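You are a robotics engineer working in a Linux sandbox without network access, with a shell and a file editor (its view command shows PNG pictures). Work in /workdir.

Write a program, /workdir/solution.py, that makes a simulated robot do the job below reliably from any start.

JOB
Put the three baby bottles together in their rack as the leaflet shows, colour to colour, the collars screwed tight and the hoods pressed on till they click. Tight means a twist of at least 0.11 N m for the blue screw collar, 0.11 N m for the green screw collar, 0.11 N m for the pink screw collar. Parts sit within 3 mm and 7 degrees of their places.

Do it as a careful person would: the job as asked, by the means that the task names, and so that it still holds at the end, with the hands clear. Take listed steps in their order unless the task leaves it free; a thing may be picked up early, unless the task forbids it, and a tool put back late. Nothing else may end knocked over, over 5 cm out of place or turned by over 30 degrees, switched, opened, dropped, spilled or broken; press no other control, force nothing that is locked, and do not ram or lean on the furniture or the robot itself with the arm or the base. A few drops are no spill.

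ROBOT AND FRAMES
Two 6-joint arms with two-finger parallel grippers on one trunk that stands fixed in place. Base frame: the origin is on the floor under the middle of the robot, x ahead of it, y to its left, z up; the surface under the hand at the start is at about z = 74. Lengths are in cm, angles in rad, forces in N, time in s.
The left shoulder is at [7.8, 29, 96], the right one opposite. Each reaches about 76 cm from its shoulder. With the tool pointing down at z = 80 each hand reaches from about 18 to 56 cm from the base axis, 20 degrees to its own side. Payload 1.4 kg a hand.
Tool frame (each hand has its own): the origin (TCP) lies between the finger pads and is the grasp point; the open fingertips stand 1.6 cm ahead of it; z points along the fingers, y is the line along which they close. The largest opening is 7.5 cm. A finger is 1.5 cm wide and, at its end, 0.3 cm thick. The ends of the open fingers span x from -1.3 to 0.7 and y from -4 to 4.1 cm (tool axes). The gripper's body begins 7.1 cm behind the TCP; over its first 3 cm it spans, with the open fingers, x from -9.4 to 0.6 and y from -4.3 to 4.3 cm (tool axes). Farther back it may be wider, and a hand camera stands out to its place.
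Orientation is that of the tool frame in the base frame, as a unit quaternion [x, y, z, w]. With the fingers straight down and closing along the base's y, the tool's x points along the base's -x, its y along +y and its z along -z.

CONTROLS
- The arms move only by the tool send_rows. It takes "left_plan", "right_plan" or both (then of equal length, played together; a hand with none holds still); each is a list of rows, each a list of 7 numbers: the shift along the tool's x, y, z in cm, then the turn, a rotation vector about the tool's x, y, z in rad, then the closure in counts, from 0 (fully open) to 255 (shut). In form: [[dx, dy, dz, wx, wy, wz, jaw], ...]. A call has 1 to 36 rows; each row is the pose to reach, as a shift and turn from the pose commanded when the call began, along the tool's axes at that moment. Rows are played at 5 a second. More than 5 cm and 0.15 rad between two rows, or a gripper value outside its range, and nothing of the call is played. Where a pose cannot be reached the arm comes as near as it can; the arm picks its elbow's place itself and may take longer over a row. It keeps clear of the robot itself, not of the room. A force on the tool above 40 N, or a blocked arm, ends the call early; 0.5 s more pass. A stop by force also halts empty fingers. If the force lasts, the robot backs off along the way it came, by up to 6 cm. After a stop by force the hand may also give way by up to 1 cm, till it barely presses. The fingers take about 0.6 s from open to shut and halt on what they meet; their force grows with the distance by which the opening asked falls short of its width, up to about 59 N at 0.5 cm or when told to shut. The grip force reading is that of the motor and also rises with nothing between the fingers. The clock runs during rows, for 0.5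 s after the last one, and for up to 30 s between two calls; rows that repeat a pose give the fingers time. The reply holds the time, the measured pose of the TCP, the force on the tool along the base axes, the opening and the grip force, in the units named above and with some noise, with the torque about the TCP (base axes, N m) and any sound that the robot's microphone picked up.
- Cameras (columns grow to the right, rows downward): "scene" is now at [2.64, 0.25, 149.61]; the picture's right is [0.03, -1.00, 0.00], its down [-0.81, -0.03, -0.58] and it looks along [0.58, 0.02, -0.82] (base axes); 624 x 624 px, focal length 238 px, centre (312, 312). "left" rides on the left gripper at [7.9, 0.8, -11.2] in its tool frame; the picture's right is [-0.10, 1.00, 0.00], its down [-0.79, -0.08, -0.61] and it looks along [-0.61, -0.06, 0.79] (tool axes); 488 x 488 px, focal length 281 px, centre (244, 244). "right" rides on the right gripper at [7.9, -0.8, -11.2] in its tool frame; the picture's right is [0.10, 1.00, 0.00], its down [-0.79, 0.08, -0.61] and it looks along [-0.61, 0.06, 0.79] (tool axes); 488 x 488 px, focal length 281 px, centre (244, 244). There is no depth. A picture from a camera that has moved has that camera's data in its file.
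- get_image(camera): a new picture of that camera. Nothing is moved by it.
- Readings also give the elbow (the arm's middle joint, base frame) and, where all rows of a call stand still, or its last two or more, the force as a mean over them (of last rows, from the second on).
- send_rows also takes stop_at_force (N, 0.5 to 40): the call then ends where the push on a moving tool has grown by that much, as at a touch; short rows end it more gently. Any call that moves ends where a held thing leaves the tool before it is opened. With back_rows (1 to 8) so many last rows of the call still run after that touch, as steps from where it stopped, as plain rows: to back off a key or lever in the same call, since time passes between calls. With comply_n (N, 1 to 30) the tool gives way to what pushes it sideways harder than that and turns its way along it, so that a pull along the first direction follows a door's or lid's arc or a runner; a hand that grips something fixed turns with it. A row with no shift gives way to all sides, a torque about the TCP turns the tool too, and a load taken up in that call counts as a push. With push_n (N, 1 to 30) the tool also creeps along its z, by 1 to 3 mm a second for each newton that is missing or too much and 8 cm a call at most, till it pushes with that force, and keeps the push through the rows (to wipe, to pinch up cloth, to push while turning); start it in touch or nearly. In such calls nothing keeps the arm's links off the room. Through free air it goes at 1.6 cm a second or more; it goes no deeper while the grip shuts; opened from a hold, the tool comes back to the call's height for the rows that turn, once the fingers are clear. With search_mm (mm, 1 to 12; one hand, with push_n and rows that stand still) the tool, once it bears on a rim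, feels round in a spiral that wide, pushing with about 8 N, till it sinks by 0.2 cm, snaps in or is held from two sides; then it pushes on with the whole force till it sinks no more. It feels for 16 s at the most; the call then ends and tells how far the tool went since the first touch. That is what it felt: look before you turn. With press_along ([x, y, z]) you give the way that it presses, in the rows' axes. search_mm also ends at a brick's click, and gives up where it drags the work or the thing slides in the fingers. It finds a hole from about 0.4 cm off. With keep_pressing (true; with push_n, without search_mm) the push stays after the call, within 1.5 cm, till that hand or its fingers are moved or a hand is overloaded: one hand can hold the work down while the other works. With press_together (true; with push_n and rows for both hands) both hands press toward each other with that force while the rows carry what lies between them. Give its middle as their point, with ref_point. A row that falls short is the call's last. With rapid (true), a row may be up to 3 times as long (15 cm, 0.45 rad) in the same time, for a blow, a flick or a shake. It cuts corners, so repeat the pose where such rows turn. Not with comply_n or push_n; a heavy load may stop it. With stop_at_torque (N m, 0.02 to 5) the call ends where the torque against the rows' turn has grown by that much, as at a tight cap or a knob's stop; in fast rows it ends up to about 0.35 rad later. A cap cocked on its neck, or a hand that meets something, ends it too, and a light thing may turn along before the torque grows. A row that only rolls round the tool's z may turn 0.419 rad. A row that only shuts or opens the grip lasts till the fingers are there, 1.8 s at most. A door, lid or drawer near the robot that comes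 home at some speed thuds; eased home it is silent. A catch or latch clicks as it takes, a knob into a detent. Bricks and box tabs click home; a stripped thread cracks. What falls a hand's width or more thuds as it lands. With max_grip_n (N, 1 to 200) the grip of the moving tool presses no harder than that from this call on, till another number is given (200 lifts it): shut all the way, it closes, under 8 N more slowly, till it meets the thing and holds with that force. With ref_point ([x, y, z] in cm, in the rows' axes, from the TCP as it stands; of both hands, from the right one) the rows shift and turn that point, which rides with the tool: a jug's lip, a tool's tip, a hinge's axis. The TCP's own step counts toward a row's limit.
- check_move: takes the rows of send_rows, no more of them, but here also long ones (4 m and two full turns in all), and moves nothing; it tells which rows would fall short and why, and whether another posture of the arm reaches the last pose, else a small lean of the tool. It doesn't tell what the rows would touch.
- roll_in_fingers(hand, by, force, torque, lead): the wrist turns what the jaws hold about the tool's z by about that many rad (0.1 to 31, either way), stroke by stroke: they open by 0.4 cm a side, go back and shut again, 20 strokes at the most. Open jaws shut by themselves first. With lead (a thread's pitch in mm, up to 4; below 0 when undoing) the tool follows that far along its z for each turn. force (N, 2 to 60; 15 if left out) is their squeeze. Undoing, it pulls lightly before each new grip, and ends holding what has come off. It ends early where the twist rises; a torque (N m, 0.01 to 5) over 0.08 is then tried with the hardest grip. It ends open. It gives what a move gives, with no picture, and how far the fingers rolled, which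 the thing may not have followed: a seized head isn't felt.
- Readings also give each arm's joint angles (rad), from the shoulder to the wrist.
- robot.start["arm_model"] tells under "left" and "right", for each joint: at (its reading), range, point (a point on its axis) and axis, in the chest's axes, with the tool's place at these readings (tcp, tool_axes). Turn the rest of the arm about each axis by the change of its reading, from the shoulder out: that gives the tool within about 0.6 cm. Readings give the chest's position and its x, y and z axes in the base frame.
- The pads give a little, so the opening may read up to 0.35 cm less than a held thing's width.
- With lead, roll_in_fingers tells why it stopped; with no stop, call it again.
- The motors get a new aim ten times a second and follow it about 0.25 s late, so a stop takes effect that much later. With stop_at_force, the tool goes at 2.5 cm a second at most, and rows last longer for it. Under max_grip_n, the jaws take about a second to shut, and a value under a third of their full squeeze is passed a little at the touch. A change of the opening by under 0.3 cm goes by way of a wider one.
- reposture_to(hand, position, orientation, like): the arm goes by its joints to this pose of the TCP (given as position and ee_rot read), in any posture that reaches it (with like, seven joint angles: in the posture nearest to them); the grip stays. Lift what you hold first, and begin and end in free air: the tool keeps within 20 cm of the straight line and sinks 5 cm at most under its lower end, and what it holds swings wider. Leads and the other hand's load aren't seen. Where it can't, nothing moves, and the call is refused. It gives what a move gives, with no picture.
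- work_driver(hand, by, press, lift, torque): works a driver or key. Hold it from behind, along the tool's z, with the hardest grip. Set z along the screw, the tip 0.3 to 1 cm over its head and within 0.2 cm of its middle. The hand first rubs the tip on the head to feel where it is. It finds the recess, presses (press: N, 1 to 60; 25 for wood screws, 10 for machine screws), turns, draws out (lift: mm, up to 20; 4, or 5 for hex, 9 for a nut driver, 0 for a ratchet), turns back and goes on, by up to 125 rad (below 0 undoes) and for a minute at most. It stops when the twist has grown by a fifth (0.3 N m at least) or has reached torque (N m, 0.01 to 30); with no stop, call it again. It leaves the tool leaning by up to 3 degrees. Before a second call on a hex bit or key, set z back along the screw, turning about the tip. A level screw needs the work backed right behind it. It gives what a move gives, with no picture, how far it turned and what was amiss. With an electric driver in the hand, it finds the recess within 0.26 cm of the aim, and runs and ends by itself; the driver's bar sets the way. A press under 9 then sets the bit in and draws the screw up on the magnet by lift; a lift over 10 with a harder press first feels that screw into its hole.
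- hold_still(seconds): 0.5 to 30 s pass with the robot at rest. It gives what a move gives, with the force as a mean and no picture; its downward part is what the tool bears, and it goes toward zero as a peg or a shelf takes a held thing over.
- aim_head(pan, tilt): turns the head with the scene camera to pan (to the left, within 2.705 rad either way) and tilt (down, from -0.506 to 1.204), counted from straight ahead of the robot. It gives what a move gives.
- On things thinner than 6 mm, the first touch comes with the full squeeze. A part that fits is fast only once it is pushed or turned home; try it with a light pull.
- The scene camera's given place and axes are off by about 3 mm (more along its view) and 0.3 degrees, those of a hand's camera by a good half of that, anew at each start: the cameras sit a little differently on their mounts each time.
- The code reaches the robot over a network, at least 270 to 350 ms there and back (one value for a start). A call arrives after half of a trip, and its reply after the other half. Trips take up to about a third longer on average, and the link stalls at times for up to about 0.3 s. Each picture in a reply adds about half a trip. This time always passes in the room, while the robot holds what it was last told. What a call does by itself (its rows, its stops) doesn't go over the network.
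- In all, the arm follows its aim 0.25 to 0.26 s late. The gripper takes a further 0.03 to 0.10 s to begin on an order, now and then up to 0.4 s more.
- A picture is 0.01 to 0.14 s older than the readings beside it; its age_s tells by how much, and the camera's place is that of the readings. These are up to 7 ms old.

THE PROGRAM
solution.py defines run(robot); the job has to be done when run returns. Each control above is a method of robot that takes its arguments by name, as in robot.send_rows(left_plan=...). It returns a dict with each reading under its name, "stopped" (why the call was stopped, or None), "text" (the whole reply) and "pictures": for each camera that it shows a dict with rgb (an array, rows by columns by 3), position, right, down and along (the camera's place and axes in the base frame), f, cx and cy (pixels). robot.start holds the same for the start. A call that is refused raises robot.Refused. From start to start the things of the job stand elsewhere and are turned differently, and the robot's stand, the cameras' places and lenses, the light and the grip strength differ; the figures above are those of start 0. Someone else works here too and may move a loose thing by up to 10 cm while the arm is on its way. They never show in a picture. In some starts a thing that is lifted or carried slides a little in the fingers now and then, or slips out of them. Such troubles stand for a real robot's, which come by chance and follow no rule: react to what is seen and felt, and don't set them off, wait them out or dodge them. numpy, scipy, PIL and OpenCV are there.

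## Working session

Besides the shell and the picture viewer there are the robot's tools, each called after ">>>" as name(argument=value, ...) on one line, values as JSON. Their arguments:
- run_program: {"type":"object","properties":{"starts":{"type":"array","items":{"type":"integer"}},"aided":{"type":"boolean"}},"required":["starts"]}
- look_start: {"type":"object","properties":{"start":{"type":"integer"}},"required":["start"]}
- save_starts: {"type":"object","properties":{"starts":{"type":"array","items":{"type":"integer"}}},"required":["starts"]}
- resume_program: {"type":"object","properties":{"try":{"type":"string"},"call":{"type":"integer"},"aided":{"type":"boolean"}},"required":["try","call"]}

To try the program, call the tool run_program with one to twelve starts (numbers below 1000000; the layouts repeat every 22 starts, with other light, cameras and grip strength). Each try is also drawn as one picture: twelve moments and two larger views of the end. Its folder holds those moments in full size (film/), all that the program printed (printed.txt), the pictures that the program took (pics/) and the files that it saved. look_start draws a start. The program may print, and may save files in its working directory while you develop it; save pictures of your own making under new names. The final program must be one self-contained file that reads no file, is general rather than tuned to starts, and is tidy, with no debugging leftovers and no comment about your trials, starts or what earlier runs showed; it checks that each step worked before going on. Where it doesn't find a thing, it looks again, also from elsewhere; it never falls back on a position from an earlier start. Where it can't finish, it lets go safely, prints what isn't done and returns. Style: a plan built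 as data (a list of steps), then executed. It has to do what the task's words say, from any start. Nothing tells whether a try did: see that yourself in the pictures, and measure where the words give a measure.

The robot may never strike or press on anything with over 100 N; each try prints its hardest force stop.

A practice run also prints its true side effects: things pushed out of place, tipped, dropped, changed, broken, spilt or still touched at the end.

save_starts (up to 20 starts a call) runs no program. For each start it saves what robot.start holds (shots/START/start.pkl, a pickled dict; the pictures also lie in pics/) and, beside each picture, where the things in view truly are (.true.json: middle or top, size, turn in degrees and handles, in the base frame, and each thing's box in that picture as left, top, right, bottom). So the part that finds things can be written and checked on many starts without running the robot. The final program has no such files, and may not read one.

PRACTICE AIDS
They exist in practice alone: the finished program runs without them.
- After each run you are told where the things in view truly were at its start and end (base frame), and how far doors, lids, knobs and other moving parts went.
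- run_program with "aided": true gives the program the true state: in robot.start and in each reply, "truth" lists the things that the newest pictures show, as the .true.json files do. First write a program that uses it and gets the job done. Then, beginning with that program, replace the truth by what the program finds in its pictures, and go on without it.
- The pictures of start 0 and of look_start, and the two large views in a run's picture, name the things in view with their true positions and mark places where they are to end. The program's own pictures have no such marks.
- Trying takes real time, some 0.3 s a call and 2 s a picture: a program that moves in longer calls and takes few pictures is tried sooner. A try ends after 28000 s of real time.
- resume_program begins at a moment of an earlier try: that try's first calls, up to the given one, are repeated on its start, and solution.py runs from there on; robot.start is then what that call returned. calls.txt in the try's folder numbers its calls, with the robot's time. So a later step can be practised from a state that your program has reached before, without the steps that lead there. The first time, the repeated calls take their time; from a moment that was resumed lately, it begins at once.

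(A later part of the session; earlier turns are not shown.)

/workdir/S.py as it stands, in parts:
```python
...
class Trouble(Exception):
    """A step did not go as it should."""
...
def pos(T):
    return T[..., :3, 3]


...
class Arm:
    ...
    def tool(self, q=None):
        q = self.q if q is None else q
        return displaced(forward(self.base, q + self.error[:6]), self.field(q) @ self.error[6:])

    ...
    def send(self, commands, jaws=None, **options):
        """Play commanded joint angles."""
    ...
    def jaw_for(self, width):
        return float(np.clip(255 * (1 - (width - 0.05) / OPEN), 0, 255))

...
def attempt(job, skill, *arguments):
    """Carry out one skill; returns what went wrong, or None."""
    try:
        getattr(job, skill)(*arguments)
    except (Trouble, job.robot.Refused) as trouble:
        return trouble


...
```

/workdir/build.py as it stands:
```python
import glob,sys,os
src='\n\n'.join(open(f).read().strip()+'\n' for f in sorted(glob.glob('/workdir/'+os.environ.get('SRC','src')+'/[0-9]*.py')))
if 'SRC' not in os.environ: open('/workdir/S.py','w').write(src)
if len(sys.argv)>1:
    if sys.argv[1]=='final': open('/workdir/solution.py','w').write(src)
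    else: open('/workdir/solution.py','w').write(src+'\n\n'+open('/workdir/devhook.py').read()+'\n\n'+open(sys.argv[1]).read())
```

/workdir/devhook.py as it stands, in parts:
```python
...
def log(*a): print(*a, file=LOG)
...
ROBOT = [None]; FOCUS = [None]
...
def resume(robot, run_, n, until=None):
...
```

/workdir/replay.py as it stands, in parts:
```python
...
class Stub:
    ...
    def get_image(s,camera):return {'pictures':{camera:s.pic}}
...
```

>>> run_program(starts=[94,95,96,99,100,102,103,109,108,91,93,106], aided=true)

```text
start 94: the program ran to its end; ended at 1707 s after 845 calls; force stops 0; side effects: bb tube0 on the floor; picture: runs/047_start94/film.png
truly, at the start (base frame, cm): blue baby bottle middle [28.9, -0.3, 78.9], turned 140.0 degrees; vent tube middle [21.6, 25.0, 75.7], turned 132.0 degrees; vent insert middle [21.2, 35.5, 74.9], turned 146.0 degrees; bottle teat middle [42.8, -33.1, 77.1], turned 59.0 degrees; green baby bottle middle [49.8, 24.7, 79.7], turned 145.0 degrees; vent tube middle [26.1, 42.1, 75.7], turned -172.0 degrees; vent insert middle [34.8, 24.3, 75.7], turned -77.0 degrees; bottle teat middle [42.9, -40.6, 77.1], turned 152.0 degrees; pink baby bottle middle [32.1, 35.4, 79.7], turned 86.0 degrees; vent tube middle [35.4, 9.7, 75.3], turned -13.0 degrees; bottle teat middle [50.9, -8.0, 76.3], turned 89.0 degrees; blue screw collar middle [68.7, -42.2, 75.3], turned -5.0 degrees; blue teat hood middle [57.5, -32.4, 76.4], turned -46.0 degrees; green screw collar middle [30.9, -31.8, 76.1], turned 23.0 degrees; green teat hood middle [52.1, -48.0, 76.4], turned -87.0 degrees; pink screw collar middle [31.2, -10.5, 75.3], turned 105.0 degrees
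truly, at the end (base frame, cm): blue baby bottle middle [41.2, 7.1, 79.7], turned -53.0 degrees; vent insert middle [21.2, 35.5, 74.9], turned 146.0 degrees; bottle teat middle [41.2, -2.2, 87.1], turned -114.0 degrees; green baby bottle middle [41.2, -2.1, 79.7], turned -107.0 degrees; vent tube middle [41.1, 7.0, 81.3], turned -154.0 degrees; bottle teat middle [41.2, 7.0, 87.1], turned -5.0 degrees; pink baby bottle middle [41.1, -11.3, 79.7], turned -24.0 degrees; bottle teat middle [50.9, -8.0, 76.3], turned 89.0 degrees; blue screw collar middle [41.2, 7.1, 84.8], turned -158.0 degrees; blue teat hood middle [41.2, 7.1, 87.8], turned 3.0 degrees; green screw collar middle [41.2, -2.1, 84.8], turned -150.0 degrees; green teat hood middle [41.2, -2.1, 87.8], turned -20.0 degrees; pink screw collar middle [31.2, -10.5, 75.3], turned 105.0 degrees; pink teat hood middle [24.7, -40.7, 77.2], turned -69.0 degrees; teat board middle [38.4, -32.7, 74.4], turned -90.0 degrees; bottle board middle [38.4, 28.3, 76.4], turned -90.0 degrees
secure tube (None): the tube was missed by the fingers
seat tube (pink): no tube was found for the pink bottle
seat tube (pink): no tube was found for the pink bottle
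seat tube (pink): no tube was found for the pink bottle
seat tube (pink): no tube was found for the pink bottle
seat tube (pink): no tube was found for the pink bottle
seat tube (pink): no tube was found for the pink bottle
not done: seat tube (pink)
not done: seat insert (pink)
not done: seat teat (pink)
not done: seat collar (pink)
not done: screw collar (pink)
not done: seat hood (pink)
not done: press hood (pink)

start 95: the program ran to its end; ended at 1551 s after 826 calls; force stops 0; side effects: none; picture: runs/047_start95/film.png
truly, at the start (base frame, cm): blue baby bottle middle [46.8, 35.3, 79.7], turned -40.0 degrees; vent tube middle [59.4, 14.8, 75.7], turned 13.0 degrees; vent insert middle [31.5, -1.2, 74.9], turned -134.0 degrees; bottle teat middle [38.2, -5.5, 76.3], turned -87.0 degrees; green baby bottle middle [71.6, 36.4, 76.5], turned -85.0 degrees; vent tube middle [34.0, 22.7, 75.7], turned 139.0 degrees; vent insert middle [62.3, 44.6, 74.9], turned 82.0 degrees; pink baby bottle middle [52.4, 18.0, 79.7], turned 157.0 degrees; vent tube middle [37.3, 3.5, 75.3], turned 165.0 degrees; vent insert middle [43.9, 16.3, 75.7], turned -34.0 degrees; bottle teat middle [36.8, -12.6, 76.3], turned -11.0 degrees; blue screw collar middle [45.4, -45.8, 75.9], turned 6.0 degrees; blue teat hood middle [54.0, -24.8, 77.2], turned 153.0 degrees; green screw collar middle [78.7, -45.0, 75.3], turned -97.0 degrees; green teat hood middle [38.6, -30.2, 77.2], turned 151.0 degrees; pink screw collar middle [34.5, -19.7, 75.8], turned -51.0 degrees
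truly, at the end (base frame, cm): blue baby bottle middle [51.6, 7.2, 79.7], turned 77.0 degrees; vent tube middle [51.5, -11.2, 81.3], turned -151.0 degrees; green baby bottle middle [51.4, -2.1, 79.7], turned 70.0 degrees; vent tube middle [51.5, 7.1, 81.3], turned -156.0 degrees; bottle teat middle [51.4, -2.0, 87.1], turned -93.0 degrees; pink baby bottle middle [51.4, -11.2, 79.7], turned -95.0 degrees; vent tube middle [51.4, -2.0, 81.3], turned -52.0 degrees; bottle teat middle [51.5, 7.1, 87.1], turned 170.0 degrees; blue screw collar middle [51.6, 7.2, 84.8], turned -69.0 degrees; blue teat hood middle [51.6, 7.2, 87.8], turned -158.0 degrees; green screw collar middle [51.4, -2.1, 84.8], turned 145.0 degrees; green teat hood middle [51.4, -2.1, 87.8], turned -179.0 degrees; pink screw collar middle [51.4, -11.2, 84.8], turned 19.0 degrees; pink teat hood middle [51.4, -11.2, 87.8], turned 107.0 degrees

start 96: the program ran to its end; ended at 1385 s after 743 calls; force stops 0; side effects: none; picture: runs/047_start96/film.png
truly, at the start (base frame, cm): blue baby bottle middle [41.1, 51.2, 79.7], turned 47.0 degrees; vent tube middle [63.3, 38.2, 75.7], turned -26.0 degrees; vent insert middle [35.6, 17.9, 74.9], turned -32.0 degrees; bottle teat middle [39.5, 10.9, 76.3], turned 167.0 degrees; green baby bottle middle [61.8, 21.9, 78.9], turned 100.0 degrees; vent tube middle [30.4, 35.9, 75.3], turned 1.0 degrees; vent insert middle [66.4, 47.7, 74.9], turned -168.0 degrees; bottle teat middle [42.5, -28.7, 77.1], turned 44.0 degrees; pink baby bottle middle [47.9, 31.8, 79.7], turned -77.0 degrees; vent tube middle [40.1, 31.9, 76.1], turned -81.0 degrees; vent insert middle [42.2, 21.0, 74.9], turned 97.0 degrees; bottle teat middle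 [51.4, -22.4, 77.1], turned 172.0 degrees; blue screw collar middle [48.6, -49.8, 75.3], turned 0.0 degrees; blue teat hood middle [46.6, -40.6, 76.4], turned -141.0 degrees; green screw collar middle [31.9, -18.2, 75.8], turned 62.0 degrees; green teat hood middle [40.5, -8.8, 76.9], turned -2.0 degrees
truly, at the end (base frame, cm): blue baby bottle middle [51.5, 17.1, 79.7], turned 143.0 degrees; vent tube middle [51.5, 8.0, 81.3], turned -71.0 degrees; green baby bottle middle [51.5, 7.9, 79.7], turned -122.0 degrees; vent tube middle [51.4, -1.2, 81.3], turned -31.0 degrees; pink baby bottle middle [51.4, -1.3, 79.7], turned 96.0 degrees; blue screw collar middle [51.5, 17.1, 84.8], turned -163.0 degrees; blue teat hood middle [51.5, 17.1, 87.8], turned -80.0 degrees; green screw collar middle [51.5, 7.9, 84.8], turned -132.0 degrees; green teat hood middle [51.5, 7.9, 87.8], turned 40.0 degrees; pink screw collar middle [51.4, -1.3, 84.8], turned 10.0 degrees; pink teat hood middle [51.4, -1.3, 87.8], turned 45.0 degrees

start 99: the program ran to its end; ended at 1457 s after 754 calls; force stops 0; side effects: none; picture: runs/047_start99/film.png
truly, at the start (base frame, cm): blue baby bottle middle [67.0, 19.2, 76.5], turned -93.0 degrees; vent tube middle [58.9, 34.5, 75.3], turned -88.0 degrees; vent insert middle [50.6, 27.8, 75.7], turned 120.0 degrees; bottle teat middle [36.5, -44.1, 77.1], turned -137.0 degrees; green baby bottle middle [58.1, -3.4, 78.9], turned -114.0 degrees; vent tube middle [32.4, -11.1, 75.3], turned 105.0 degrees; vent insert middle [28.9, 35.1, 74.9], turned 169.0 degrees; bottle teat middle [45.8, -59.3, 76.3], turned -92.0 degrees; pink baby bottle middle [50.8, 10.5, 79.7], turned 100.0 degrees; vent tube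 middle [33.8, 22.2, 76.1], turned -126.0 degrees; vent insert middle [57.4, 13.1, 75.7], turned 118.0 degrees; bottle teat middle [45.6, -48.0, 77.1], turned 104.0 degrees; blue screw collar middle [35.9, -33.1, 76.1], turned -1.0 degrees; blue teat hood middle [34.7, -19.7, 76.4], turned -169.0 degrees; green screw collar middle [54.8, -63.5, 75.3], turned 33.0 degrees; green teat hood middle [37.2, -58.6, 76.4], turned 106.0 degrees
truly, at the end (base frame, cm): blue baby bottle middle [46.1, -3.0, 79.7], turned -29.0 degrees; vent tube middle [46.1, -3.0, 81.3], turned 137.0 degrees; vent insert middle [46.1, -21.4, 85.8], turned -130.0 degrees; bottle teat middle [46.1, -21.4, 87.1], turned 48.0 degrees; green baby bottle middle [46.1, -12.3, 79.7], turned 20.0 degrees; vent tube middle [46.1, -21.4, 81.3], turned -125.0 degrees; bottle teat middle [46.1, -3.0, 87.1], turned 114.0 degrees; pink baby bottle middle [46.0, -21.4, 79.7], turned -141.0 degrees; vent tube middle [46.1, -12.3, 81.3], turned 164.0 degrees; vent insert middle [46.2, -12.4, 85.8], turned -145.0 degrees; bottle teat middle [46.1, -12.3, 87.1], turned -68.0 degrees; blue screw collar middle [46.1, -3.0, 84.8], turned 168.0 degrees; blue teat hood middle [46.1, -3.0, 87.8], turned -140.0 degrees; green screw collar middle [46.1, -12.3, 84.8], turned -125.0 degrees; green teat hood middle [46.1, -12.3, 87.8], turned 178.0 degrees; pink screw collar middle [46.0, -21.4, 84.8], turned -157.0 degrees

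start 100: the program ran to its end; ended at 1334 s after 736 calls; force stops 0; side effects: none; picture: runs/047_start100/film.png
truly, at the start (base frame, cm): blue baby bottle middle [71.4, 20.9, 76.5], turned -92.0 degrees; vent tube middle [42.4, -8.1, 75.3], turned 176.0 degrees; vent insert middle [33.5, -2.1, 74.9], turned -10.0 degrees; bottle teat middle [58.8, -72.3, 76.3], turned -121.0 degrees; green baby bottle middle [67.1, 34.9, 78.9], turned 76.0 degrees; vent tube middle [44.6, 7.9, 76.1], turned -48.0 degrees; vent insert middle [37.6, -9.8, 74.9], turned -7.0 degrees; bottle teat middle [34.9, -39.6, 77.1], turned 77.0 degrees; pink baby bottle middle [47.5, 39.7, 78.9], turned -179.0 degrees; vent tube middle [68.3, 9.7, 75.3], turned -172.0 degrees; vent insert middle [39.4, -26.6, 74.9], turned -99.0 degrees; bottle teat middle [32.8, -58.4, 76.8], turned 77.0 degrees; blue screw collar middle [58.5, -42.9, 76.1], turned -85.0 degrees; blue teat hood middle [57.0, -55.2, 77.2], turned 169.0 degrees; green screw collar middle [40.9, -50.5, 76.1], turned -73.0 degrees; green teat hood middle [64.2, -64.2, 76.4], turned 58.0 degrees
truly, at the end (base frame, cm): blue baby bottle middle [51.4, -7.8, 79.7], turned 85.0 degrees; vent tube middle [51.4, -7.8, 81.3], turned -114.0 degrees; vent insert middle [51.3, -17.0, 85.8], turned 106.0 degrees; green baby bottle middle [51.3, -17.0, 79.7], turned -156.0 degrees; vent tube middle [51.3, -17.0, 81.3], turned -169.0 degrees; vent insert middle [51.4, -26.1, 85.8], turned -50.0 degrees; bottle teat middle [51.4, -7.8, 87.1], turned -88.0 degrees; pink baby bottle middle [51.4, -26.2, 79.7], turned 89.0 degrees; vent tube middle [51.3, -26.1, 81.3], turned 130.0 degrees; vent insert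 middle [51.5, -7.8, 85.8], turned 76.0 degrees; blue screw collar middle [51.4, -7.8, 84.8], turned 95.0 degrees; blue teat hood middle [51.4, -7.8, 87.8], turned -138.0 degrees; green screw collar middle [51.3, -17.0, 84.8], turned 111.0 degrees; green teat hood middle [51.3, -17.0, 87.8], turned 90.0 degrees; pink screw collar middle [51.4, -26.2, 84.8], turned -165.0 degrees; pink teat hood middle [51.4, -26.2, 87.8], turned 127.0 degrees

start 102: the program ran to its end; ended at 1418 s after 723 calls; force stops 0; side effects: none; picture: runs/047_start102/film.png
truly, at the start (base frame, cm): blue baby bottle middle [36.8, 34.4, 79.7], turned -129.0 degrees; vent tube middle [60.5, 17.6, 75.7], turned -108.0 degrees; vent insert middle [53.9, -4.8, 74.9], turned 144.0 degrees; bottle teat middle [40.7, -56.8, 76.3], turned -25.0 degrees; green baby bottle middle [61.5, 48.5, 78.9], turned -89.0 degrees; vent tube middle [57.6, 4.3, 75.8], turned -72.0 degrees; vent insert middle [37.1, 13.7, 75.7], turned -13.0 degrees; bottle teat middle [29.2, -6.5, 76.3], turned 26.0 degrees; pink baby bottle middle [33.9, 3.5, 78.9], turned 64.0 degrees; vent insert middle [53.5, 46.1, 74.9], turned 89.0 degrees; bottle teat middle [36.5, -15.2, 76.3], turned -112.0 degrees; blue screw collar middle [28.8, -51.7, 75.7], turned 63.0 degrees; blue teat hood middle [72.5, -39.3, 76.4], turned 7.0 degrees; green screw collar middle [46.3, -45.3, 76.1], turned -125.0 degrees; green teat hood middle [56.4, -47.5, 77.2], turned 110.0 degrees; pink screw collar middle [30.5, -34.2, 76.1], turned 59.0 degrees
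truly, at the end (base frame, cm): blue baby bottle middle [46.4, 2.1, 79.7], turned -29.0 degrees; vent tube middle [46.4, 2.2, 81.3], turned -106.0 degrees; green baby bottle middle [46.2, -7.1, 79.7], turned 133.0 degrees; vent tube middle [46.2, -7.1, 81.3], turned 93.0 degrees; pink baby bottle middle [46.1, -16.4, 79.7], turned 166.0 degrees; vent tube middle [46.1, -16.4, 81.3], turned -171.0 degrees; blue screw collar middle [46.4, 2.1, 84.8], turned -11.0 degrees; blue teat hood middle [46.4, 2.1, 87.8], turned 64.0 degrees; green screw collar middle [46.2, -7.1, 84.8], turned -94.0 degrees; green teat hood middle [46.2, -7.1, 87.8], turned 156.0 degrees; pink screw collar middle [46.1, -16.4, 84.8], turned -168.0 degrees; pink teat hood middle [46.1, -16.4, 87.8], turned -9.0 degrees; teat board middle [43.4, -37.7, 74.4], turned -90.0 degrees; bottle board middle [43.4, 23.3, 76.4], turned -90.0 degrees

start 103: the program ran to its end; ended at 1489 s after 804 calls; force stops 0; side effects: none; picture: runs/047_start103/film.png
truly, at the start (base frame, cm): blue baby bottle middle [42.9, 41.3, 78.9], turned 114.0 degrees; vent tube middle [32.4, 24.9, 75.7], turned -22.0 degrees; vent insert middle [40.6, 26.2, 75.7], turned -88.0 degrees; bottle teat middle [40.5, -18.2, 76.3], turned -163.0 degrees; green baby bottle middle [71.7, 27.5, 76.5], turned -99.0 degrees; vent tube middle [34.2, -0.5, 75.3], turned 52.0 degrees; vent insert middle [44.1, 9.9, 74.9], turned -95.0 degrees; bottle teat middle [37.7, -8.4, 76.3], turned 178.0 degrees; pink baby bottle middle [57.8, 40.4, 78.9], turned 52.0 degrees; vent tube middle [53.0, 23.9, 76.1], turned -5.0 degrees; vent insert middle [50.8, 17.1, 75.7], turned 176.0 degrees; bottle teat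 middle [67.0, -53.6, 76.3], turned 85.0 degrees; blue screw collar middle [60.9, -27.7, 76.1], turned -76.0 degrees; blue teat hood middle [50.0, -43.4, 77.2], turned -77.0 degrees; green screw collar middle [70.9, -36.3, 75.3], turned -14.0 degrees; green teat hood middle [38.7, -50.9, 77.0], turned 13.0 degrees
truly, at the end (base frame, cm): blue baby bottle middle [51.6, 2.2, 79.7], turned -110.0 degrees; vent tube middle [51.5, -7.1, 81.3], turned 61.0 degrees; green baby bottle middle [51.4, -7.2, 79.7], turned 162.0 degrees; vent tube middle [51.6, 2.2, 81.3], turned -65.0 degrees; pink baby bottle middle [51.4, -16.2, 79.7], turned 172.0 degrees; vent tube middle [51.4, -16.2, 81.3], turned -82.0 degrees; blue screw collar middle [51.6, 2.2, 84.8], turned 93.0 degrees; blue teat hood middle [51.6, 2.2, 87.8], turned -11.0 degrees; green screw collar middle [51.4, -7.2, 84.8], turned -56.0 degrees; green teat hood middle [51.4, -7.2, 87.8], turned 108.0 degrees; pink screw collar middle [51.4, -16.2, 84.8], turned 101.0 degrees; pink teat hood middle [51.4, -16.2, 87.8], turned -92.0 degrees

start 109: the program ran to its end; ended at 1400 s after 733 calls; force stops 0; side effects: none; picture: runs/047_start109/film.png
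truly, at the start (base frame, cm): blue baby bottle middle [63.3, 48.7, 78.9], turned 4.0 degrees; vent tube middle [52.8, 20.0, 76.1], turned -124.0 degrees; vent insert middle [59.5, 22.2, 74.9], turned -42.0 degrees; bottle teat middle [43.8, -63.8, 76.3], turned 165.0 degrees; green baby bottle middle [33.8, 15.8, 79.7], turned -120.0 degrees; vent tube middle [45.0, 35.8, 75.7], turned -67.0 degrees; vent insert middle [33.5, 27.8, 75.7], turned -105.0 degrees; bottle teat middle [41.5, -33.4, 77.1], turned 49.0 degrees; pink baby bottle middle [36.5, 47.2, 78.9], turned 130.0 degrees; vent tube middle [42.6, 19.5, 76.1], turned 78.0 degrees; vent insert middle [36.7, -1.4, 74.9], turned -98.0 degrees; bottle teat middle [56.2, -15.8, 76.3], turned -60.0 degrees; blue screw collar middle [65.7, -44.8, 75.3], turned 108.0 degrees; blue teat hood middle [31.5, -25.5, 77.2], turned 112.0 degrees; green screw collar middle [61.0, -56.2, 75.3], turned 159.0 degrees; green teat hood middle [52.3, -35.0, 77.2], turned 138.0 degrees
truly, at the end (base frame, cm): blue baby bottle middle [46.3, 2.0, 79.7], turned 63.0 degrees; vent tube middle [46.0, -16.5, 81.3], turned -74.0 degrees; green baby bottle middle [46.2, -7.1, 79.7], turned -13.0 degrees; vent tube middle [46.3, 2.0, 81.3], turned -96.0 degrees; pink baby bottle middle [46.1, -16.5, 79.7], turned -168.0 degrees; vent tube middle [46.1, -7.1, 81.3], turned -163.0 degrees; blue screw collar middle [46.3, 2.0, 84.8], turned -61.0 degrees; blue teat hood middle [46.3, 2.0, 87.8], turned 118.0 degrees; green screw collar middle [46.2, -7.1, 84.8], turned -9.0 degrees; green teat hood middle [46.2, -7.1, 87.8], turned 175.0 degrees; pink screw collar middle [46.1, -16.5, 84.8], turned -75.0 degrees; pink teat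 hood middle [46.1, -16.5, 87.8], turned -164.0 degrees; teat board middle [42.8, -37.3, 74.4], turned -91.0 degrees; bottle board middle [43.4, 23.3, 76.4], turned -90.0 degrees
seat insert (blue): the insert is not where it was

start 108: the program ran to its end; ended at 1338 s after 739 calls; force stops 0; side effects: none; picture: runs/047_start108/film.png
truly, at the start (base frame, cm): blue baby bottle middle [54.8, 21.8, 79.7], turned -19.0 degrees; vent tube middle [37.1, 48.7, 75.6], turned -131.0 degrees; bottle teat middle [32.1, -41.3, 76.7], turned -97.0 degrees; green baby bottle middle [42.0, 24.6, 79.7], turned 28.0 degrees; vent tube middle [40.1, 2.8, 75.3], turned 158.0 degrees; vent insert middle [48.4, 51.4, 74.9], turned -85.0 degrees; bottle teat middle [33.2, -4.7, 76.3], turned 52.0 degrees; vent tube middle [35.0, 22.3, 75.7], turned -23.0 degrees; vent insert middle [40.2, 11.8, 74.9], turned 0.0 degrees; bottle teat middle [39.2, -35.9, 77.1], turned -47.0 degrees; blue screw collar middle [47.5, -17.7, 76.1], turned -1.0 degrees; blue teat hood middle [49.9, -38.3, 77.2], turned -134.0 degrees; green screw collar middle [62.3, -11.1, 75.3], turned -139.0 degrees; green teat hood middle [39.7, -25.8, 77.2], turned -85.0 degrees; pink screw collar middle [65.5, -39.4, 75.7], turned 158.0 degrees; pink teat hood middle [70.0, -29.3, 76.4], turned 33.0 degrees
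truly, at the end (base frame, cm): blue baby bottle middle [51.5, 12.1, 79.7], turned 106.0 degrees; vent tube middle [51.3, -6.3, 81.3], turned -110.0 degrees; green baby bottle middle [51.3, 2.9, 79.7], turned -151.0 degrees; pink baby bottle middle [51.4, -6.3, 79.7], turned 122.0 degrees; vent tube middle [51.4, 3.0, 81.3], turned -101.0 degrees; blue screw collar middle [51.5, 12.1, 84.8], turned 169.0 degrees; blue teat hood middle [51.5, 12.1, 87.8], turned -83.0 degrees; green screw collar middle [51.3, 2.9, 84.8], turned 76.0 degrees; green teat hood middle [51.3, 2.9, 87.8], turned -52.0 degrees; pink screw collar middle [51.4, -6.3, 84.8], turned 43.0 degrees; pink teat hood middle [51.4, -6.3, 87.8], turned 66.0 degrees
seat collar (pink): the way is out of reach

start 91: the program ran to its end; ended at 1312 s after 715 calls; force stops 0; side effects: none; picture: runs/047_start91/film.png
truly, at the start (base frame, cm): blue baby bottle middle [57.0, 6.1, 78.9], turned 0.0 degrees; vent tube middle [35.0, 28.7, 76.1], turned -42.0 degrees; vent insert middle [37.6, -1.0, 74.9], turned 62.0 degrees; bottle teat middle [30.2, -7.4, 76.3], turned 20.0 degrees; green baby bottle middle [44.9, 41.3, 78.9], turned 50.0 degrees; vent tube middle [37.2, 15.1, 76.1], turned 12.0 degrees; vent insert middle [52.9, 11.6, 75.7], turned 168.0 degrees; bottle teat middle [27.0, -30.8, 76.8], turned 144.0 degrees; pink baby bottle middle [29.2, 12.0, 79.7], turned 164.0 degrees; vent tube middle [43.5, 31.3, 76.1], turned 134.0 degrees; vent insert middle [38.0, 43.3, 74.9], turned 99.0 degrees; bottle teat middle [50.6, -39.3, 77.1], turned 133.0 degrees; blue screw collar middle [60.6, -41.9, 75.7], turned 72.0 degrees; blue teat hood middle [51.9, -47.4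, 77.2], turned 26.0 degrees; green screw collar middle [37.2, -36.2, 76.1], turned -65.0 degrees; green teat hood middle [56.6, -19.1, 76.4], turned -52.0 degrees
truly, at the end (base frame, cm): blue baby bottle middle [46.3, 2.0, 79.7], turned 125.0 degrees; vent tube middle [46.0, -16.5, 81.3], turned -105.0 degrees; green baby bottle middle [46.0, -7.3, 79.7], turned 124.0 degrees; vent tube middle [46.3, 2.0, 81.3], turned -152.0 degrees; pink baby bottle middle [46.0, -16.6, 79.7], turned -96.0 degrees; vent tube middle [46.0, -7.4, 81.3], turned 176.0 degrees; blue screw collar middle [46.3, 2.0, 84.8], turned -118.0 degrees; blue teat hood middle [46.3, 2.0, 87.8], turned 84.0 degrees; green screw collar middle [46.0, -7.3, 84.8], turned 120.0 degrees; green teat hood middle [46.0, -7.3, 87.8], turned -28.0 degrees; pink screw collar middle [46.0, -16.6, 84.8], turned -91.0 degrees; pink teat hood middle [46.0, -16.6, 87.8], turned -67.0 degrees; teat board middle [43.4, -37.7, 74.4], turned -90.0 degrees; bottle board middle [43.4, 23.3, 76.4], turned -90.0 degrees

start 93: the program ran to its end; ended at 1467 s after 793 calls; force stops 0; side effects: none; picture: runs/047_start93/film.png
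truly, at the start (base frame, cm): blue baby bottle middle [78.3, 26.2, 78.9], turned 21.0 degrees; vent insert middle [43.2, -5.2, 74.9], turned -65.0 degrees; bottle teat middle [32.7, -51.8, 76.7], turned -96.0 degrees; green baby bottle middle [59.9, 45.5, 78.9], turned 74.0 degrees; vent tube middle [38.4, 9.7, 75.7], turned -52.0 degrees; vent insert middle [31.2, 16.6, 74.9], turned -35.0 degrees; bottle teat middle [45.0, -27.3, 77.1], turned 150.0 degrees; pink baby bottle middle [47.5, 49.3, 78.9], turned 110.0 degrees; vent tube middle [55.1, 11.5, 75.7], turned 127.0 degrees; vent insert middle [44.3, 14.3, 75.7], turned -45.0 degrees; bottle teat middle [31.5, -37.1, 76.8], turned 69.0 degrees; blue screw collar middle [46.5, -36.4, 76.1], turned 21.0 degrees; blue teat hood middle [53.0, -51.8, 76.8], turned -105.0 degrees; green screw collar middle [57.6, -39.3, 76.1], turned 176.0 degrees; green teat hood middle [74.4, -54.0, 76.4], turned -105.0 degrees; pink screw collar middle [40.5, -48.4, 76.1], turned 156.0 degrees
truly, at the end (base frame, cm): blue baby bottle middle [51.6, 2.1, 79.7], turned -108.0 degrees; vent tube middle [51.4, -16.2, 81.3], turned -129.0 degrees; green baby bottle middle [51.5, -7.2, 79.7], turned -167.0 degrees; vent tube middle [51.5, 2.0, 81.3], turned -79.0 degrees; pink baby bottle middle [51.4, -16.3, 79.7], turned -160.0 degrees; vent tube middle [51.4, -7.3, 81.3], turned -93.0 degrees; blue screw collar middle [51.6, 2.1, 84.8], turned -92.0 degrees; blue teat hood middle [51.6, 2.1, 87.8], turned -5.0 degrees; green screw collar middle [51.5, -7.2, 84.8], turned 41.0 degrees; green teat hood middle [51.5, -7.2, 87.8], turned -42.0 degrees; pink screw collar middle [51.4, -16.3, 84.8], turned -37.0 degrees; pink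 teat hood middle [51.4, -16.3, 87.8], turned -57.0 degrees

start 106: the program ran to its end; ended at 1328 s after 726 calls; force stops 0; side effects: none; picture: runs/047_start106/film.png
truly, at the start (base frame, cm): blue baby bottle middle [46.1, 29.8, 79.7], turned -45.0 degrees; vent tube middle [35.2, 37.2, 76.1], turned 170.0 degrees; vent insert middle [37.9, -6.6, 74.9], turned -165.0 degrees; bottle teat middle [50.0, -50.1, 76.3], turned -82.0 degrees; green baby bottle middle [58.7, 28.8, 79.7], turned -1.0 degrees; vent tube middle [37.1, 21.5, 75.7], turned 20.0 degrees; vent insert middle [38.1, 3.0, 74.9], turned 180.0 degrees; bottle teat middle [55.8, -17.7, 77.1], turned -67.0 degrees; pink baby bottle middle [53.7, 57.4, 78.9], turned 4.0 degrees; vent tube middle [52.9, 20.2, 76.1], turned -173.0 degrees; vent insert middle [32.9, 5.1, 74.9], turned 16.0 degrees; bottle teat middle [35.5, -42.1, 76.7], turned -81.0 degrees; blue screw collar middle [48.4, -25.8, 76.1], turned 16.0 degrees; blue teat hood middle [50.2, -37.8, 77.2], turned -147.0 degrees; green screw collar middle [32.2, -27.7, 75.9], turned 156.0 degrees; green teat hood middle [80.7, -20.8, 76.4], turned 12.0 degrees
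truly, at the end (base frame, cm): blue baby bottle middle [51.4, 12.0, 79.7], turned 72.0 degrees; vent tube middle [51.4, 2.7, 81.3], turned -142.0 degrees; bottle teat middle [51.3, -6.3, 87.1], turned 132.0 degrees; green baby bottle middle [51.4, 2.7, 79.7], turned 157.0 degrees; vent tube middle [51.3, 11.9, 81.3], turned -145.0 degrees; bottle teat middle [51.4, 2.7, 87.1], turned 124.0 degrees; pink baby bottle middle [51.3, -6.4, 79.7], turned 95.0 degrees; vent tube middle [51.3, -6.3, 81.3], turned -125.0 degrees; bottle teat middle [51.3, 11.9, 87.1], turned 146.0 degrees; blue screw collar middle [51.4, 12.0, 84.8], turned 175.0 degrees; blue teat hood middle [51.4, 12.0, 87.8], turned -97.0 degrees; green screw collar middle [51.4, 2.7, 84.8], turned -20.0 degrees; green teat hood middle [51.4, 2.7, 87.8], turned 34.0 degrees; pink screw collar middle [51.3, -6.4, 84.8], turned -44.0 degrees; pink teat hood middle [51.3, -6.4, 87.8], turned 119.0 degrees
```

```bash
cd /workdir; cat tmp/sum.sh; bash tmp/sum.sh 047 8 | cut -c1-220 | head -120
```

```text
#!/bin/bash
for d in /workdir/runs/$1*; do echo "== $(basename $d) $(grep ^END $d/log.txt)"; grep -E "^(TROUBLE|CRASH)|!!|FLIP.*TAKEN" $d/log.txt | grep -v "heard: snap" | sed -E 's/  +/ /g' | cut -c1-150 | head -${2:-14}; done
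== 047_start100 END t=1334.0 cpu=107 MB 384
== 047_start102 END t=1417.8 cpu=110 MB 381
== 047_start103 END t=1488.5 cpu=121 MB 330
== 047_start106 END t=1327.5 cpu=120 MB 374
== 047_start108 END t=1337.6 cpu=131 MB 356
TROUBLE seat collar pink the way is out of reach
== 047_start109 END t=1399.6 cpu=126 MB 374
TROUBLE seat insert blue the insert is not where it was
== 047_start91 END t=1312.3 cpu=110 MB 342
== 047_start93 END t=1466.7 cpu=114 MB 354
== 047_start94 END t=1706.8 cpu=249 MB 462
 #36 t=94.1 !! heard: thud
TROUBLE secure tube None the tube was missed by the fingers
 second guess FLIP pink bottle 0.15 -> 0.27 TAKEN
TROUBLE seat tube pink no tube was found for the pink bottle
TROUBLE seat tube pink no tube was found for the pink bottle
TROUBLE seat tube pink no tube was found for the pink bottle
TROUBLE seat tube pink no tube was found for the pink bottle
TROUBLE seat tube pink no tube was found for the pink bottle
== 047_start95 END t=1550.5 cpu=149 MB 339
== 047_start96 END t=1385.1 cpu=118 MB 349
== 047_start99 END t=1456.7 cpu=134 MB 329
 second guess FLIP insert 0.55 -> 0.94 TAKEN
```

```bash
cd /workdir && cat tmp/seg.sh; sed -n 1,60p runs/047_start94/log.txt | cut -c1-230 | grep -vE "^  #[0-9]+ t=.* [lr] [0-9]+r at" | head -50; sed -n 1,70p runs/047_start94/log.txt | grep -E "^  #(2[5-9]|3[0-9]) t=" | cut -c1-200; cat tmp/ov.sh
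```

```text
#!/bin/bash
# seg.sh run from to : compact log between call numbers
awk -v a=$2 -v b=$3 '{ if (match($0,/#[0-9]+/)) n=substr($0,RSTART+1,RLENGTH-1)+0; if (n>=a && n<=b) print }' runs/$1/log.txt | sed -E 's/ F \[[^]]*\] T \[[^]]*\]//; s/ dw \[[^]]*\]//; s/ t=[0-9.]+//; s/  +/ /g; s/\[ /[/g; s/ \]/]/g' | cut -c1-${4:-200}
STEP survey #0 t=0 cpu=0
  #6 LOOK q=0.93 n=251  
  #8 LOOK q=0.78 n=493 l dp [-0.72 -0.71  0.1 ] dw [-1.9 -1.6  2.2] 
   second guess arm 0.62 -> kept
  #10 LOOK q=0.62 n=277 l dp [-0.13  0.57  0.35] dw [ 0.3 -0.2  0.1] 
  #12 LOOK q=0.78 n=180 l dp [-0.11  0.05 -0.29] dw [0.1 0.9 0.3] 
   second guess arm 0.68 -> kept
  #14 LOOK q=0.68 n=528 l dp [-0.02  0.01  0.12] dw [-0.3 -0.6 -0.2] 
  #16 LOOK q=0.75 n=549 l dp [-0.56 -0.19  0.22] dw [-0.4 -0.3  0.3] 
  #19 LOOK q=0.85 n=425 r dp [-0.5  -0.25  0.24] dw [ 1.   0.1 -3.2] 
  #21 LOOK q=0.97 n=168 r dp [-0.08 -0.47  0.14] dw [-0.6 -0.8  0.2] 
  #23 LOOK q=1.00 n=138 r dp [-0.17 -0.13 -0.41] dw [ 0.1  0.7 -0.1] 
  #25 LOOK q=0.77 n=416 r dp [-0.1  -0.11 -0.03] dw [ 0.2 -0.1  0.1] 
  #27 LOOK q=0.83 n=468 r dp [-0.43  0.19  0.04] dw [ 0.5 -0.2 -0.4] 
FOUND blue collar[ 68 -43]t0 green collar[ 31 -32]t0 pink collar[ 31 -11]t0 blue hood[ 57 -33]t0 green hood[ 52 -49]t0 pink hood[ 24 -41]t6 insert[21 35]t0 insert[37 41]t0 insert[35 24]t74 blue bottle[29 -1]t0 green bottle[50 24]t
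STEP secure tube None #27 t=46.6 cpu=39
   plan tube cost inf legs 0 sites 1
   plan tube cost 8.3 legs 1 sites 74
PICK tube [21.06 24.75 75.65] t84 left lean -84 w0.82 d2.2 final False fall 0.05 rest [32.11 16.91 75.23] t79
  #30 LOOK q=0.90 n=363 l dp [-0.33  0.06 -0.15] dw [-0.5 -0.5  0.6] tube:[ 0.16  0.01 -0.09]/1d s0.90n189 insert:[-0.05  0.47  0.  ]/0d s0.95n20 ERR [-0.38 -0.22 -0.04] t83/84
  #32 LOOK q=0.81 n=367 l dp [-0.05  0.06 -0.09] dw [-0.1 -0.1  0. ] tube:[ 0.06 -0.01  0.02]/0d s0.78n237 ERR [-0.32 -0.24 -0.01] t83/84
  #36 t=94.1 !!  heard: thud
  #36 closed 0.0 11.8
TROUBLE secure tube None the tube was missed by the fingers
attempt:2165 < secure:1854 < put_aside:1844 < pick:1922 < forget:1739
STEP free_hands #39 t=99.0 cpu=42
STEP secure tube None #40 t=101.3 cpu=42
STEP seat bottle blue #40 t=101.3 cpu=42
  #44 LOOK q=0.82 n=648 l dp [-0.12  0.05 -0.  ] dw [-0.1 -0.3  0.1] 
  #46 LOOK q=0.78 n=571 l dp [-0.02  0.11  0.02] dw [ 0.1 -0.1  0.2] 
  #48 LOOK q=0.82 n=660 l dp [-0.13  0.    0.13] dw [-0.1 -0.3 -0.1] 
  #51 LOOK q=0.83 n=929 l dp [-0.11 -0.2  -0.21] dw [ 0.2  0.  -0.1] 
  #26 t=46.6 r 7r at [ 19.67 -11.74  95.03] miss [-0.36  0.2   0.13] dq [ 11  -5  -4   6 -10  -2] F [2.2 4.3 2.6] T [0.07 0.11 0.08] w 7.5
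  #28 t=80.0 r 9r at [ 26.87 -32.3  115.31] miss [-0.18 -0.07  0.32] dq [  3 -13  -1  -3  13  12] F [-0.4  1.4 -5.1] T [-0.03 -0.08 -0.14] w 7.5
  #29 t=83.3 l 11r at [22.63 23.42 80.77] miss [-0.22  0.03 -0.32] dq [ 1 15  2 -6  3  3] F [0.8 1.4 2.1] T [-0.04  0.13  0.  ] w 2.64
  #31 t=86.5 l 6r at [21.77 24.32 77.52] miss [-0.24 -0.1  -0.1 ] dq [-5  7  2  1  4 -2] F [-0.4 -0.8  2.7] T [-0.04  0.1   0.09] w 2.64
  #33 t=89.2 l 4r at [21.58 24.71 76.68] miss [-0.15 -0.01  0.15] dq [-2 -4  1  8  2  5] F [ 1.1 -2.4  3.3] T [0.01 0.08 0.07] w 2.64
  #34 t=90.5 l 2r at [21.61 24.71 76.66] miss [-0.16 -0.    0.07] dq [ 0  1 -1  7  3  1] F [-1.7  0.5 -0.8] T [-0.04  0.03  0.04] w 2.64
  #35 t=91.8 l 2r at [21.62 24.72 76.67] miss [-0.15  0.01  0.07] dq [0 0 0 7 1 0] F [-3.  -1.1  0.8] T [ 0.07 -0.03  0.01] w 2.64
  #36 t=94.1 !!  heard: thud
  #39 t=99.0 l 6r at [23.55 23.37 81.17] miss [ 0.41 -0.07  0.01] dq [-1  0 -8 -3 -4 -7] F [ 0.4  0.8 -3.5] T [ 0.09 -0.1  -0.06] w 1.99
#!/bin/bash
# overview of a run between call numbers
bash /workdir/tmp/seg.sh $1 $2 $3 ${4:-170} | grep -E "^(STEP|TROUBLE|PICK|SET_|FOUND)|closed|ENTER|!!|TAKEN|sits|seek" | grep -v "heard: snap"
```

```bash
cd /workdir && python3 - <<'E'
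import cv2,numpy as np
a=[cv2.resize(cv2.imread(f'runs/047_start94/snap/{n:04d}.jpg'),(700,700)) for n in (30,32)]
cv2.imwrite('tmp/v.jpg',np.hstack(a))
E
```

```text
(no output)
```

View /workdir/tmp/v.jpg

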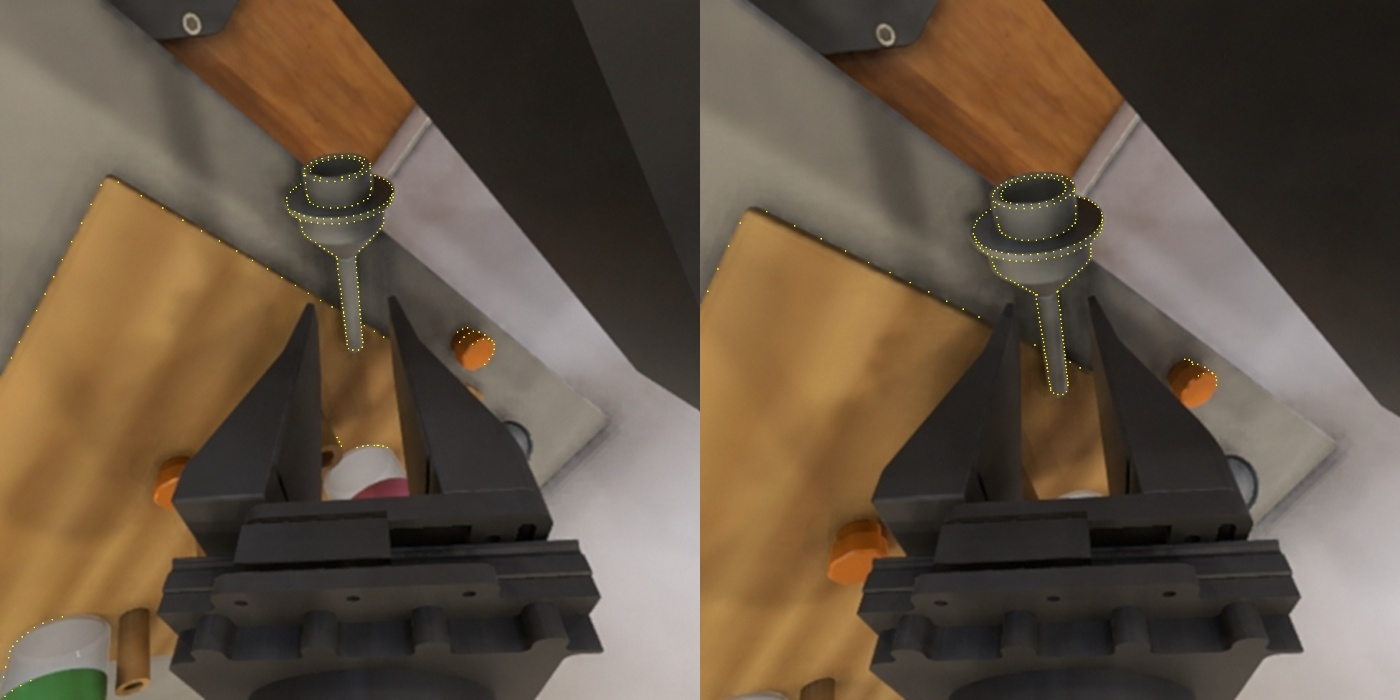

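```bash
cd /workdir && for d in runs/0[34]*_start{6,28,50,72}; do [ -f $d/log.txt ] && { echo $d; grep -A14 -E "^PICK tube \[2[0-3]\.[0-9 ]+ 2[3-6]" $d/log.txt | grep -E "^PICK|closed|!!|TROUB|SET" | head -5 | cut -c1-150; }; done; sed -n 120,140p devhook.py; cat tmp/x3.py | head -30
```

```text
runs/030_start28
runs/034_start50
PICK tube [21.57 24.69 75.77] t86 left lean -84 w0.82 d1.5 final False fall 0.05 rest [50.21 39.35 75.23] t79
  #35 closed 0.71 21.0
SET_DOWN tube [22.1  24.75 79.88] t84 left lean -84 w0.80 d1.5 final False fall 0.05 rest [52.34 35.63 75.23] t79
runs/043_start72
PICK tube [21.26 25.09 75.69] t85 left lean -84 w0.82 d2.5 final False fall 0.05 rest [29.15  9.7  74.43] t79
  #58 t=146.6 !!  heard: thud, thud
  #58 closed 0.01 10.1
TROUBLE secure tube None the tube was missed by the fingers
    job.world.floor = TABLE
    for t in job.world.things: t.inspections = getattr(t, 'inspections', 0)
    if run_ < '047':
        for a in job.world.arms:
            job.world.estimate.reset(a.mount, np.r_[0.2, 0.2, 0.3, rad([0.17] * 3)]); a.extremes[:4, :3] = grid([0.6, -0.65], [-0.35, 0.35], [1.58])
    if until is False: return job
    plan = [s for s in PLAN[max(0, (PLAN.index(step) - 1) // 3 * 3 + 1):until] if s.skill != 'seat' and PLAN.index(s) >= PLAN.index(step) or s.skill == 'seat' and s.kind not in job.stacks[s.colour]]
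    log('UNDONE', execute(job, plan)); attempt(job, 'finish')
def run(robot):
    job = resume(robot, '043_start65', 260, False)
    world = job.world
    for arm in world.arms:
        thing = [t for t in job.loose() if t.kind == 'insert' and (t.middle()[1] > 20) == (arm.side > 0)][0]
        FOCUS[0] = thing
        world.park(arm.partner)
        floor = thing.local[2, 3]
        out = thing.middle() - arm.base
        for lean in (6, 18, 30, 42):
            def goal(h): return shift(pos(thing.local) + h * UP) @ rot(2, np.arctan2(out[1], out[0])) @ pinch_pose(1.75, 1.05, rad(lean))
            def tips(): return apply(arm.tool(), finger_points(FINGER_POINTS[:5], arm.width))
            try:
                world.travel(arm, goal(3), 4.0)
                world.look(arm, thing, world.leeway(thing, NUDGED))
                arm.follow(arm.straight(goal(1.2)))
                world.look(arm, thing, world.leeway(thing, 0.2 * NUDGED))
                arm.follow(arm.straight(goal(-0.3)))
                lows = []
                for k in range(12):
                    before = arm.q[1]; turn = arm.arc(FINGERTIP)[1][1]
                    arm.follow(arm.q + np.outer([0.6, 1], SHOULDER) * (-0.25 * turn), rest=0, free=False)
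                    lows.append(tips()[:, 2].min() - floor)
                    if len(lows) > 2 and lows[-3] - lows[-1] < 0.08: break
                log('TOUCH', arm.name, lean, np.array(lows), 'mount', arm.mount.__dict__)
                arm.withdraw(3 * UP)
            except Trouble as e: log('TOUCH', arm.name, lean, e)
```

```bash
cd /workdir && cat > tmp/x4.py <<'E'
def run(robot):
    job = resume(robot, '047_start94', 27, False)
    rob = ROBOT[0]
    def shot(tag, arm):
        r = rob.get_image(camera=arm.name)
        cv2.imwrite(f'{tag}.png', r['pictures'][arm.name]['rgb'][..., ::-1])
        log(tag, arm.width, [(t['centre'], t['tilt'], t.get('turn')) for t in r['truth'] if 'tube' in t['name'] and t['centre'][0] < 24], 'tcp', pos(arm.tool()))
    def close(arm, force):
        shot('c0', arm)
        for k, w in enumerate((2.2, 1.8, 1.4, 1.0, 0.6, 0)):
            arm.send([arm.command] * 2, [arm.jaw_for(w)] * 2, max_grip_n=force)
            shot(f'c{k+1}', arm)
    Arm.close = close
    attempt(job, 'secure', 'tube', None)
E
python3 build.py tmp/x4.py
```

```text
(no output)
```

>>> resume_program(try="047_start94", call=27, aided=true)

```text
start 94: the program ran to its end; ended at 82 s after 24 calls; force stops 0; side effects: bb tube0 on the floor; picture: runs/048_start94/film.png
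truly, at the start (base frame, cm): blue baby bottle middle [28.9, -0.3, 78.9], turned 140.0 degrees; vent tube middle [21.6, 25.0, 75.7], turned 132.0 degrees; vent insert middle [21.2, 35.5, 74.9], turned 146.0 degrees; bottle teat middle [42.8, -33.1, 77.1], turned 59.0 degrees; green baby bottle middle [49.8, 24.7, 79.7], turned 145.0 degrees; vent tube middle [26.1, 42.1, 75.7], turned -172.0 degrees; vent insert middle [34.8, 24.3, 75.7], turned -77.0 degrees; bottle teat middle [42.9, -40.6, 77.1], turned 152.0 degrees; pink baby bottle middle [32.1, 35.4, 79.7], turned 86.0 degrees; vent tube middle [35.4, 9.7, 75.3], turned -13.0 degrees; bottle teat middle [50.9, -8.0, 76.3], turned 89.0 degrees; blue screw collar middle [68.7, -42.2, 75.3], turned -5.0 degrees; blue teat hood middle [57.5, -32.4, 76.4], turned -46.0 degrees; green screw collar middle [30.9, -31.8, 76.1], turned 23.0 degrees; green teat hood middle [52.1, -48.0, 76.4], turned -87.0 degrees; pink screw collar middle [31.2, -10.5, 75.3], turned 105.0 degrees
truly, at the end (base frame, cm): blue baby bottle middle [28.9, -0.3, 78.9], turned 140.0 degrees; vent insert middle [21.2, 35.5, 74.9], turned 146.0 degrees; bottle teat middle [42.8, -33.1, 77.1], turned 59.0 degrees; green baby bottle middle [49.8, 24.7, 79.7], turned 145.0 degrees; vent tube middle [25.8, 42.0, 75.7], turned -171.0 degrees; vent insert middle [34.8, 24.3, 75.7], turned -77.0 degrees; bottle teat middle [42.9, -40.6, 77.1], turned 152.0 degrees; pink baby bottle middle [32.1, 35.4, 79.7], turned 86.0 degrees; vent tube middle [35.4, 9.7, 75.3], turned -13.0 degrees; bottle teat middle [50.9, -8.0, 76.3], turned 89.0 degrees; blue screw collar middle [68.7, -42.2, 75.3], turned -5.0 degrees; blue teat hood middle [57.5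, -32.4, 76.4], turned -46.0 degrees; green screw collar middle [30.9, -31.8, 76.1], turned 23.0 degrees; green teat hood middle [52.1, -48.0, 76.4], turned -87.0 degrees; pink screw collar middle [31.2, -10.5, 75.3], turned 105.0 degrees; pink teat hood middle [24.7, -40.7, 77.2], turned -69.0 degrees
```

```bash
cd /workdir && d=$(ls -d runs/048*); cut -c1-220 $d/log.txt | head -40
```

```text
STEP secure tube None #27 t=0 cpu=0
   plan tube cost inf legs 0 sites 1
   plan tube cost 8.3 legs 1 sites 74
PICK tube [21.06 24.75 75.65] t84 left lean -84 w0.82 d2.2 final False fall 0.05 rest [32.11 16.91 75.23] t79
  #28 t=51.5 r 9r at [ 26.88 -32.2  115.26] miss [-0.17  0.03  0.27] dq [ 12 -16   4  -7  19  14] F [ 0.5  2.2 -5. ] T [-0.01 -0.11 -0.12] w 7.5
  #29 t=54.9 l 11r at [22.62 23.48 80.8 ] miss [-0.23  0.09 -0.29] dq [ 3 10  7 -9  3  6] F [1.1 1.5 2.7] T [-0.08  0.14  0.02] w 2.62
  #30 LOOK q=0.89 n=366 l dp [-0.31  0.04 -0.1 ] dw [-0.6 -0.4  0.6] tube:[ 0.16  0.04 -0.08]/1d s0.87n190 insert:[-0.06  0.55  0.  ]/0d s0.95n22 ERR [-0.39 -0.19 -0.03] t83/84
  #31 t=58.0 l 6r at [21.75 24.33 77.51] miss [-0.24 -0.13 -0.11] dq [-6  1  7 -6  5 -3] F [-0.3 -2.2  2.9] T [-0.02  0.1   0.12] w 2.62
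  #32 LOOK q=0.76 n=375 l dp [-0.07  0.05 -0.11] dw [-0.1 -0.1 -0. ] tube:[ 0.05 -0.02  0.01]/0d s0.72n240 ERR [-0.33 -0.21 -0.01] t83/84
  #33 t=60.6 l 4r at [21.51 24.78 76.68] miss [-0.21  0.04  0.14] dq [ 0 -4  2  7  2 10] F [-1.1 -2.1  4.2] T [-0.01  0.08  0.1 ] w 2.62
  #34 t=61.9 l 2r at [21.5  24.78 76.65] miss [-0.23  0.05  0.08] dq [1 1 0 9 1 0] F [-1.7 -0.2 -0.8] T [0.02 0.   0.02] w 2.62
  #35 t=63.2 !!  heard: thud
  #35 t=63.2 l 2r at [21.53 24.79 76.66] miss [-0.18  0.06  0.11] dq [ 0  0 -1 10 -1  0] F [-2.6  0.5 -0.1] T [ 0.03 -0.03  0.  ] w 2.62
c0 2.62 [] tcp [21.53 24.79 76.66]
  #37 t=65.5 !!  heard: thud
c1 2.09 [] tcp [21.6  24.76 76.65]
c2 1.71 [] tcp [21.64 24.75 76.63]
c3 1.33 [] tcp [21.65 24.74 76.63]
c4 1.04 [] tcp [21.69 24.74 76.6 ]
c5 0.45 [] tcp [21.71 24.74 76.6 ]
c6 0.0 [] tcp [21.72 24.73 76.6 ]
  #51 t=82.2 l 6r at [23.53 23.42 81.11] miss [ 0.4  -0.04 -0.05] dq [  2  -2  -3 -10  -3  -3] F [-0.3  1.  -3.3] T [-0.02 -0.1  -0.09] w 2.0
TROUBLE secure tube None the tube was missed by the fingers
attempt:2165 < secure:1854 < put_aside:1844 < pick:1922 < forget:1739
```

```bash
cd /workdir && cat > tmp/x4.py <<'E'
def run(robot):
    job = resume(robot, '047_start94', 27, False)
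    rob = ROBOT[0]
    def shot(tag, arm):
        r = rob.get_image(camera=arm.name)
        cv2.imwrite(f'{tag}.png', r['pictures'][arm.name]['rgb'][..., ::-1])
        log(tag, arm.width, [(t['name'][:9], t['centre'], t.get('tilt'), t.get('turn')) for t in r['truth'] if 'tube' in t['name'] and t['centre'][0] < 28 or 'board' in t['name']], 'tcp', pos(arm.tool()))
    f = Arm.follow
    def follow(arm, path, *a, **k):
        if k.get('free') is False:
            shot('c0', arm)
            goal = path[-1]; q0 = arm.q
            for i in range(1, 7):
                f(arm, [q0 + (goal - q0) * i / 6] * 2, free=False)
                shot(f'c{i}', arm)
            raise Trouble('stop')
        f(arm, path, *a, **k)
    Arm.follow = follow
    attempt(job, 'secure', 'tube', None)
E
python3 build.py tmp/x4.py
```

```text
(no output)
```

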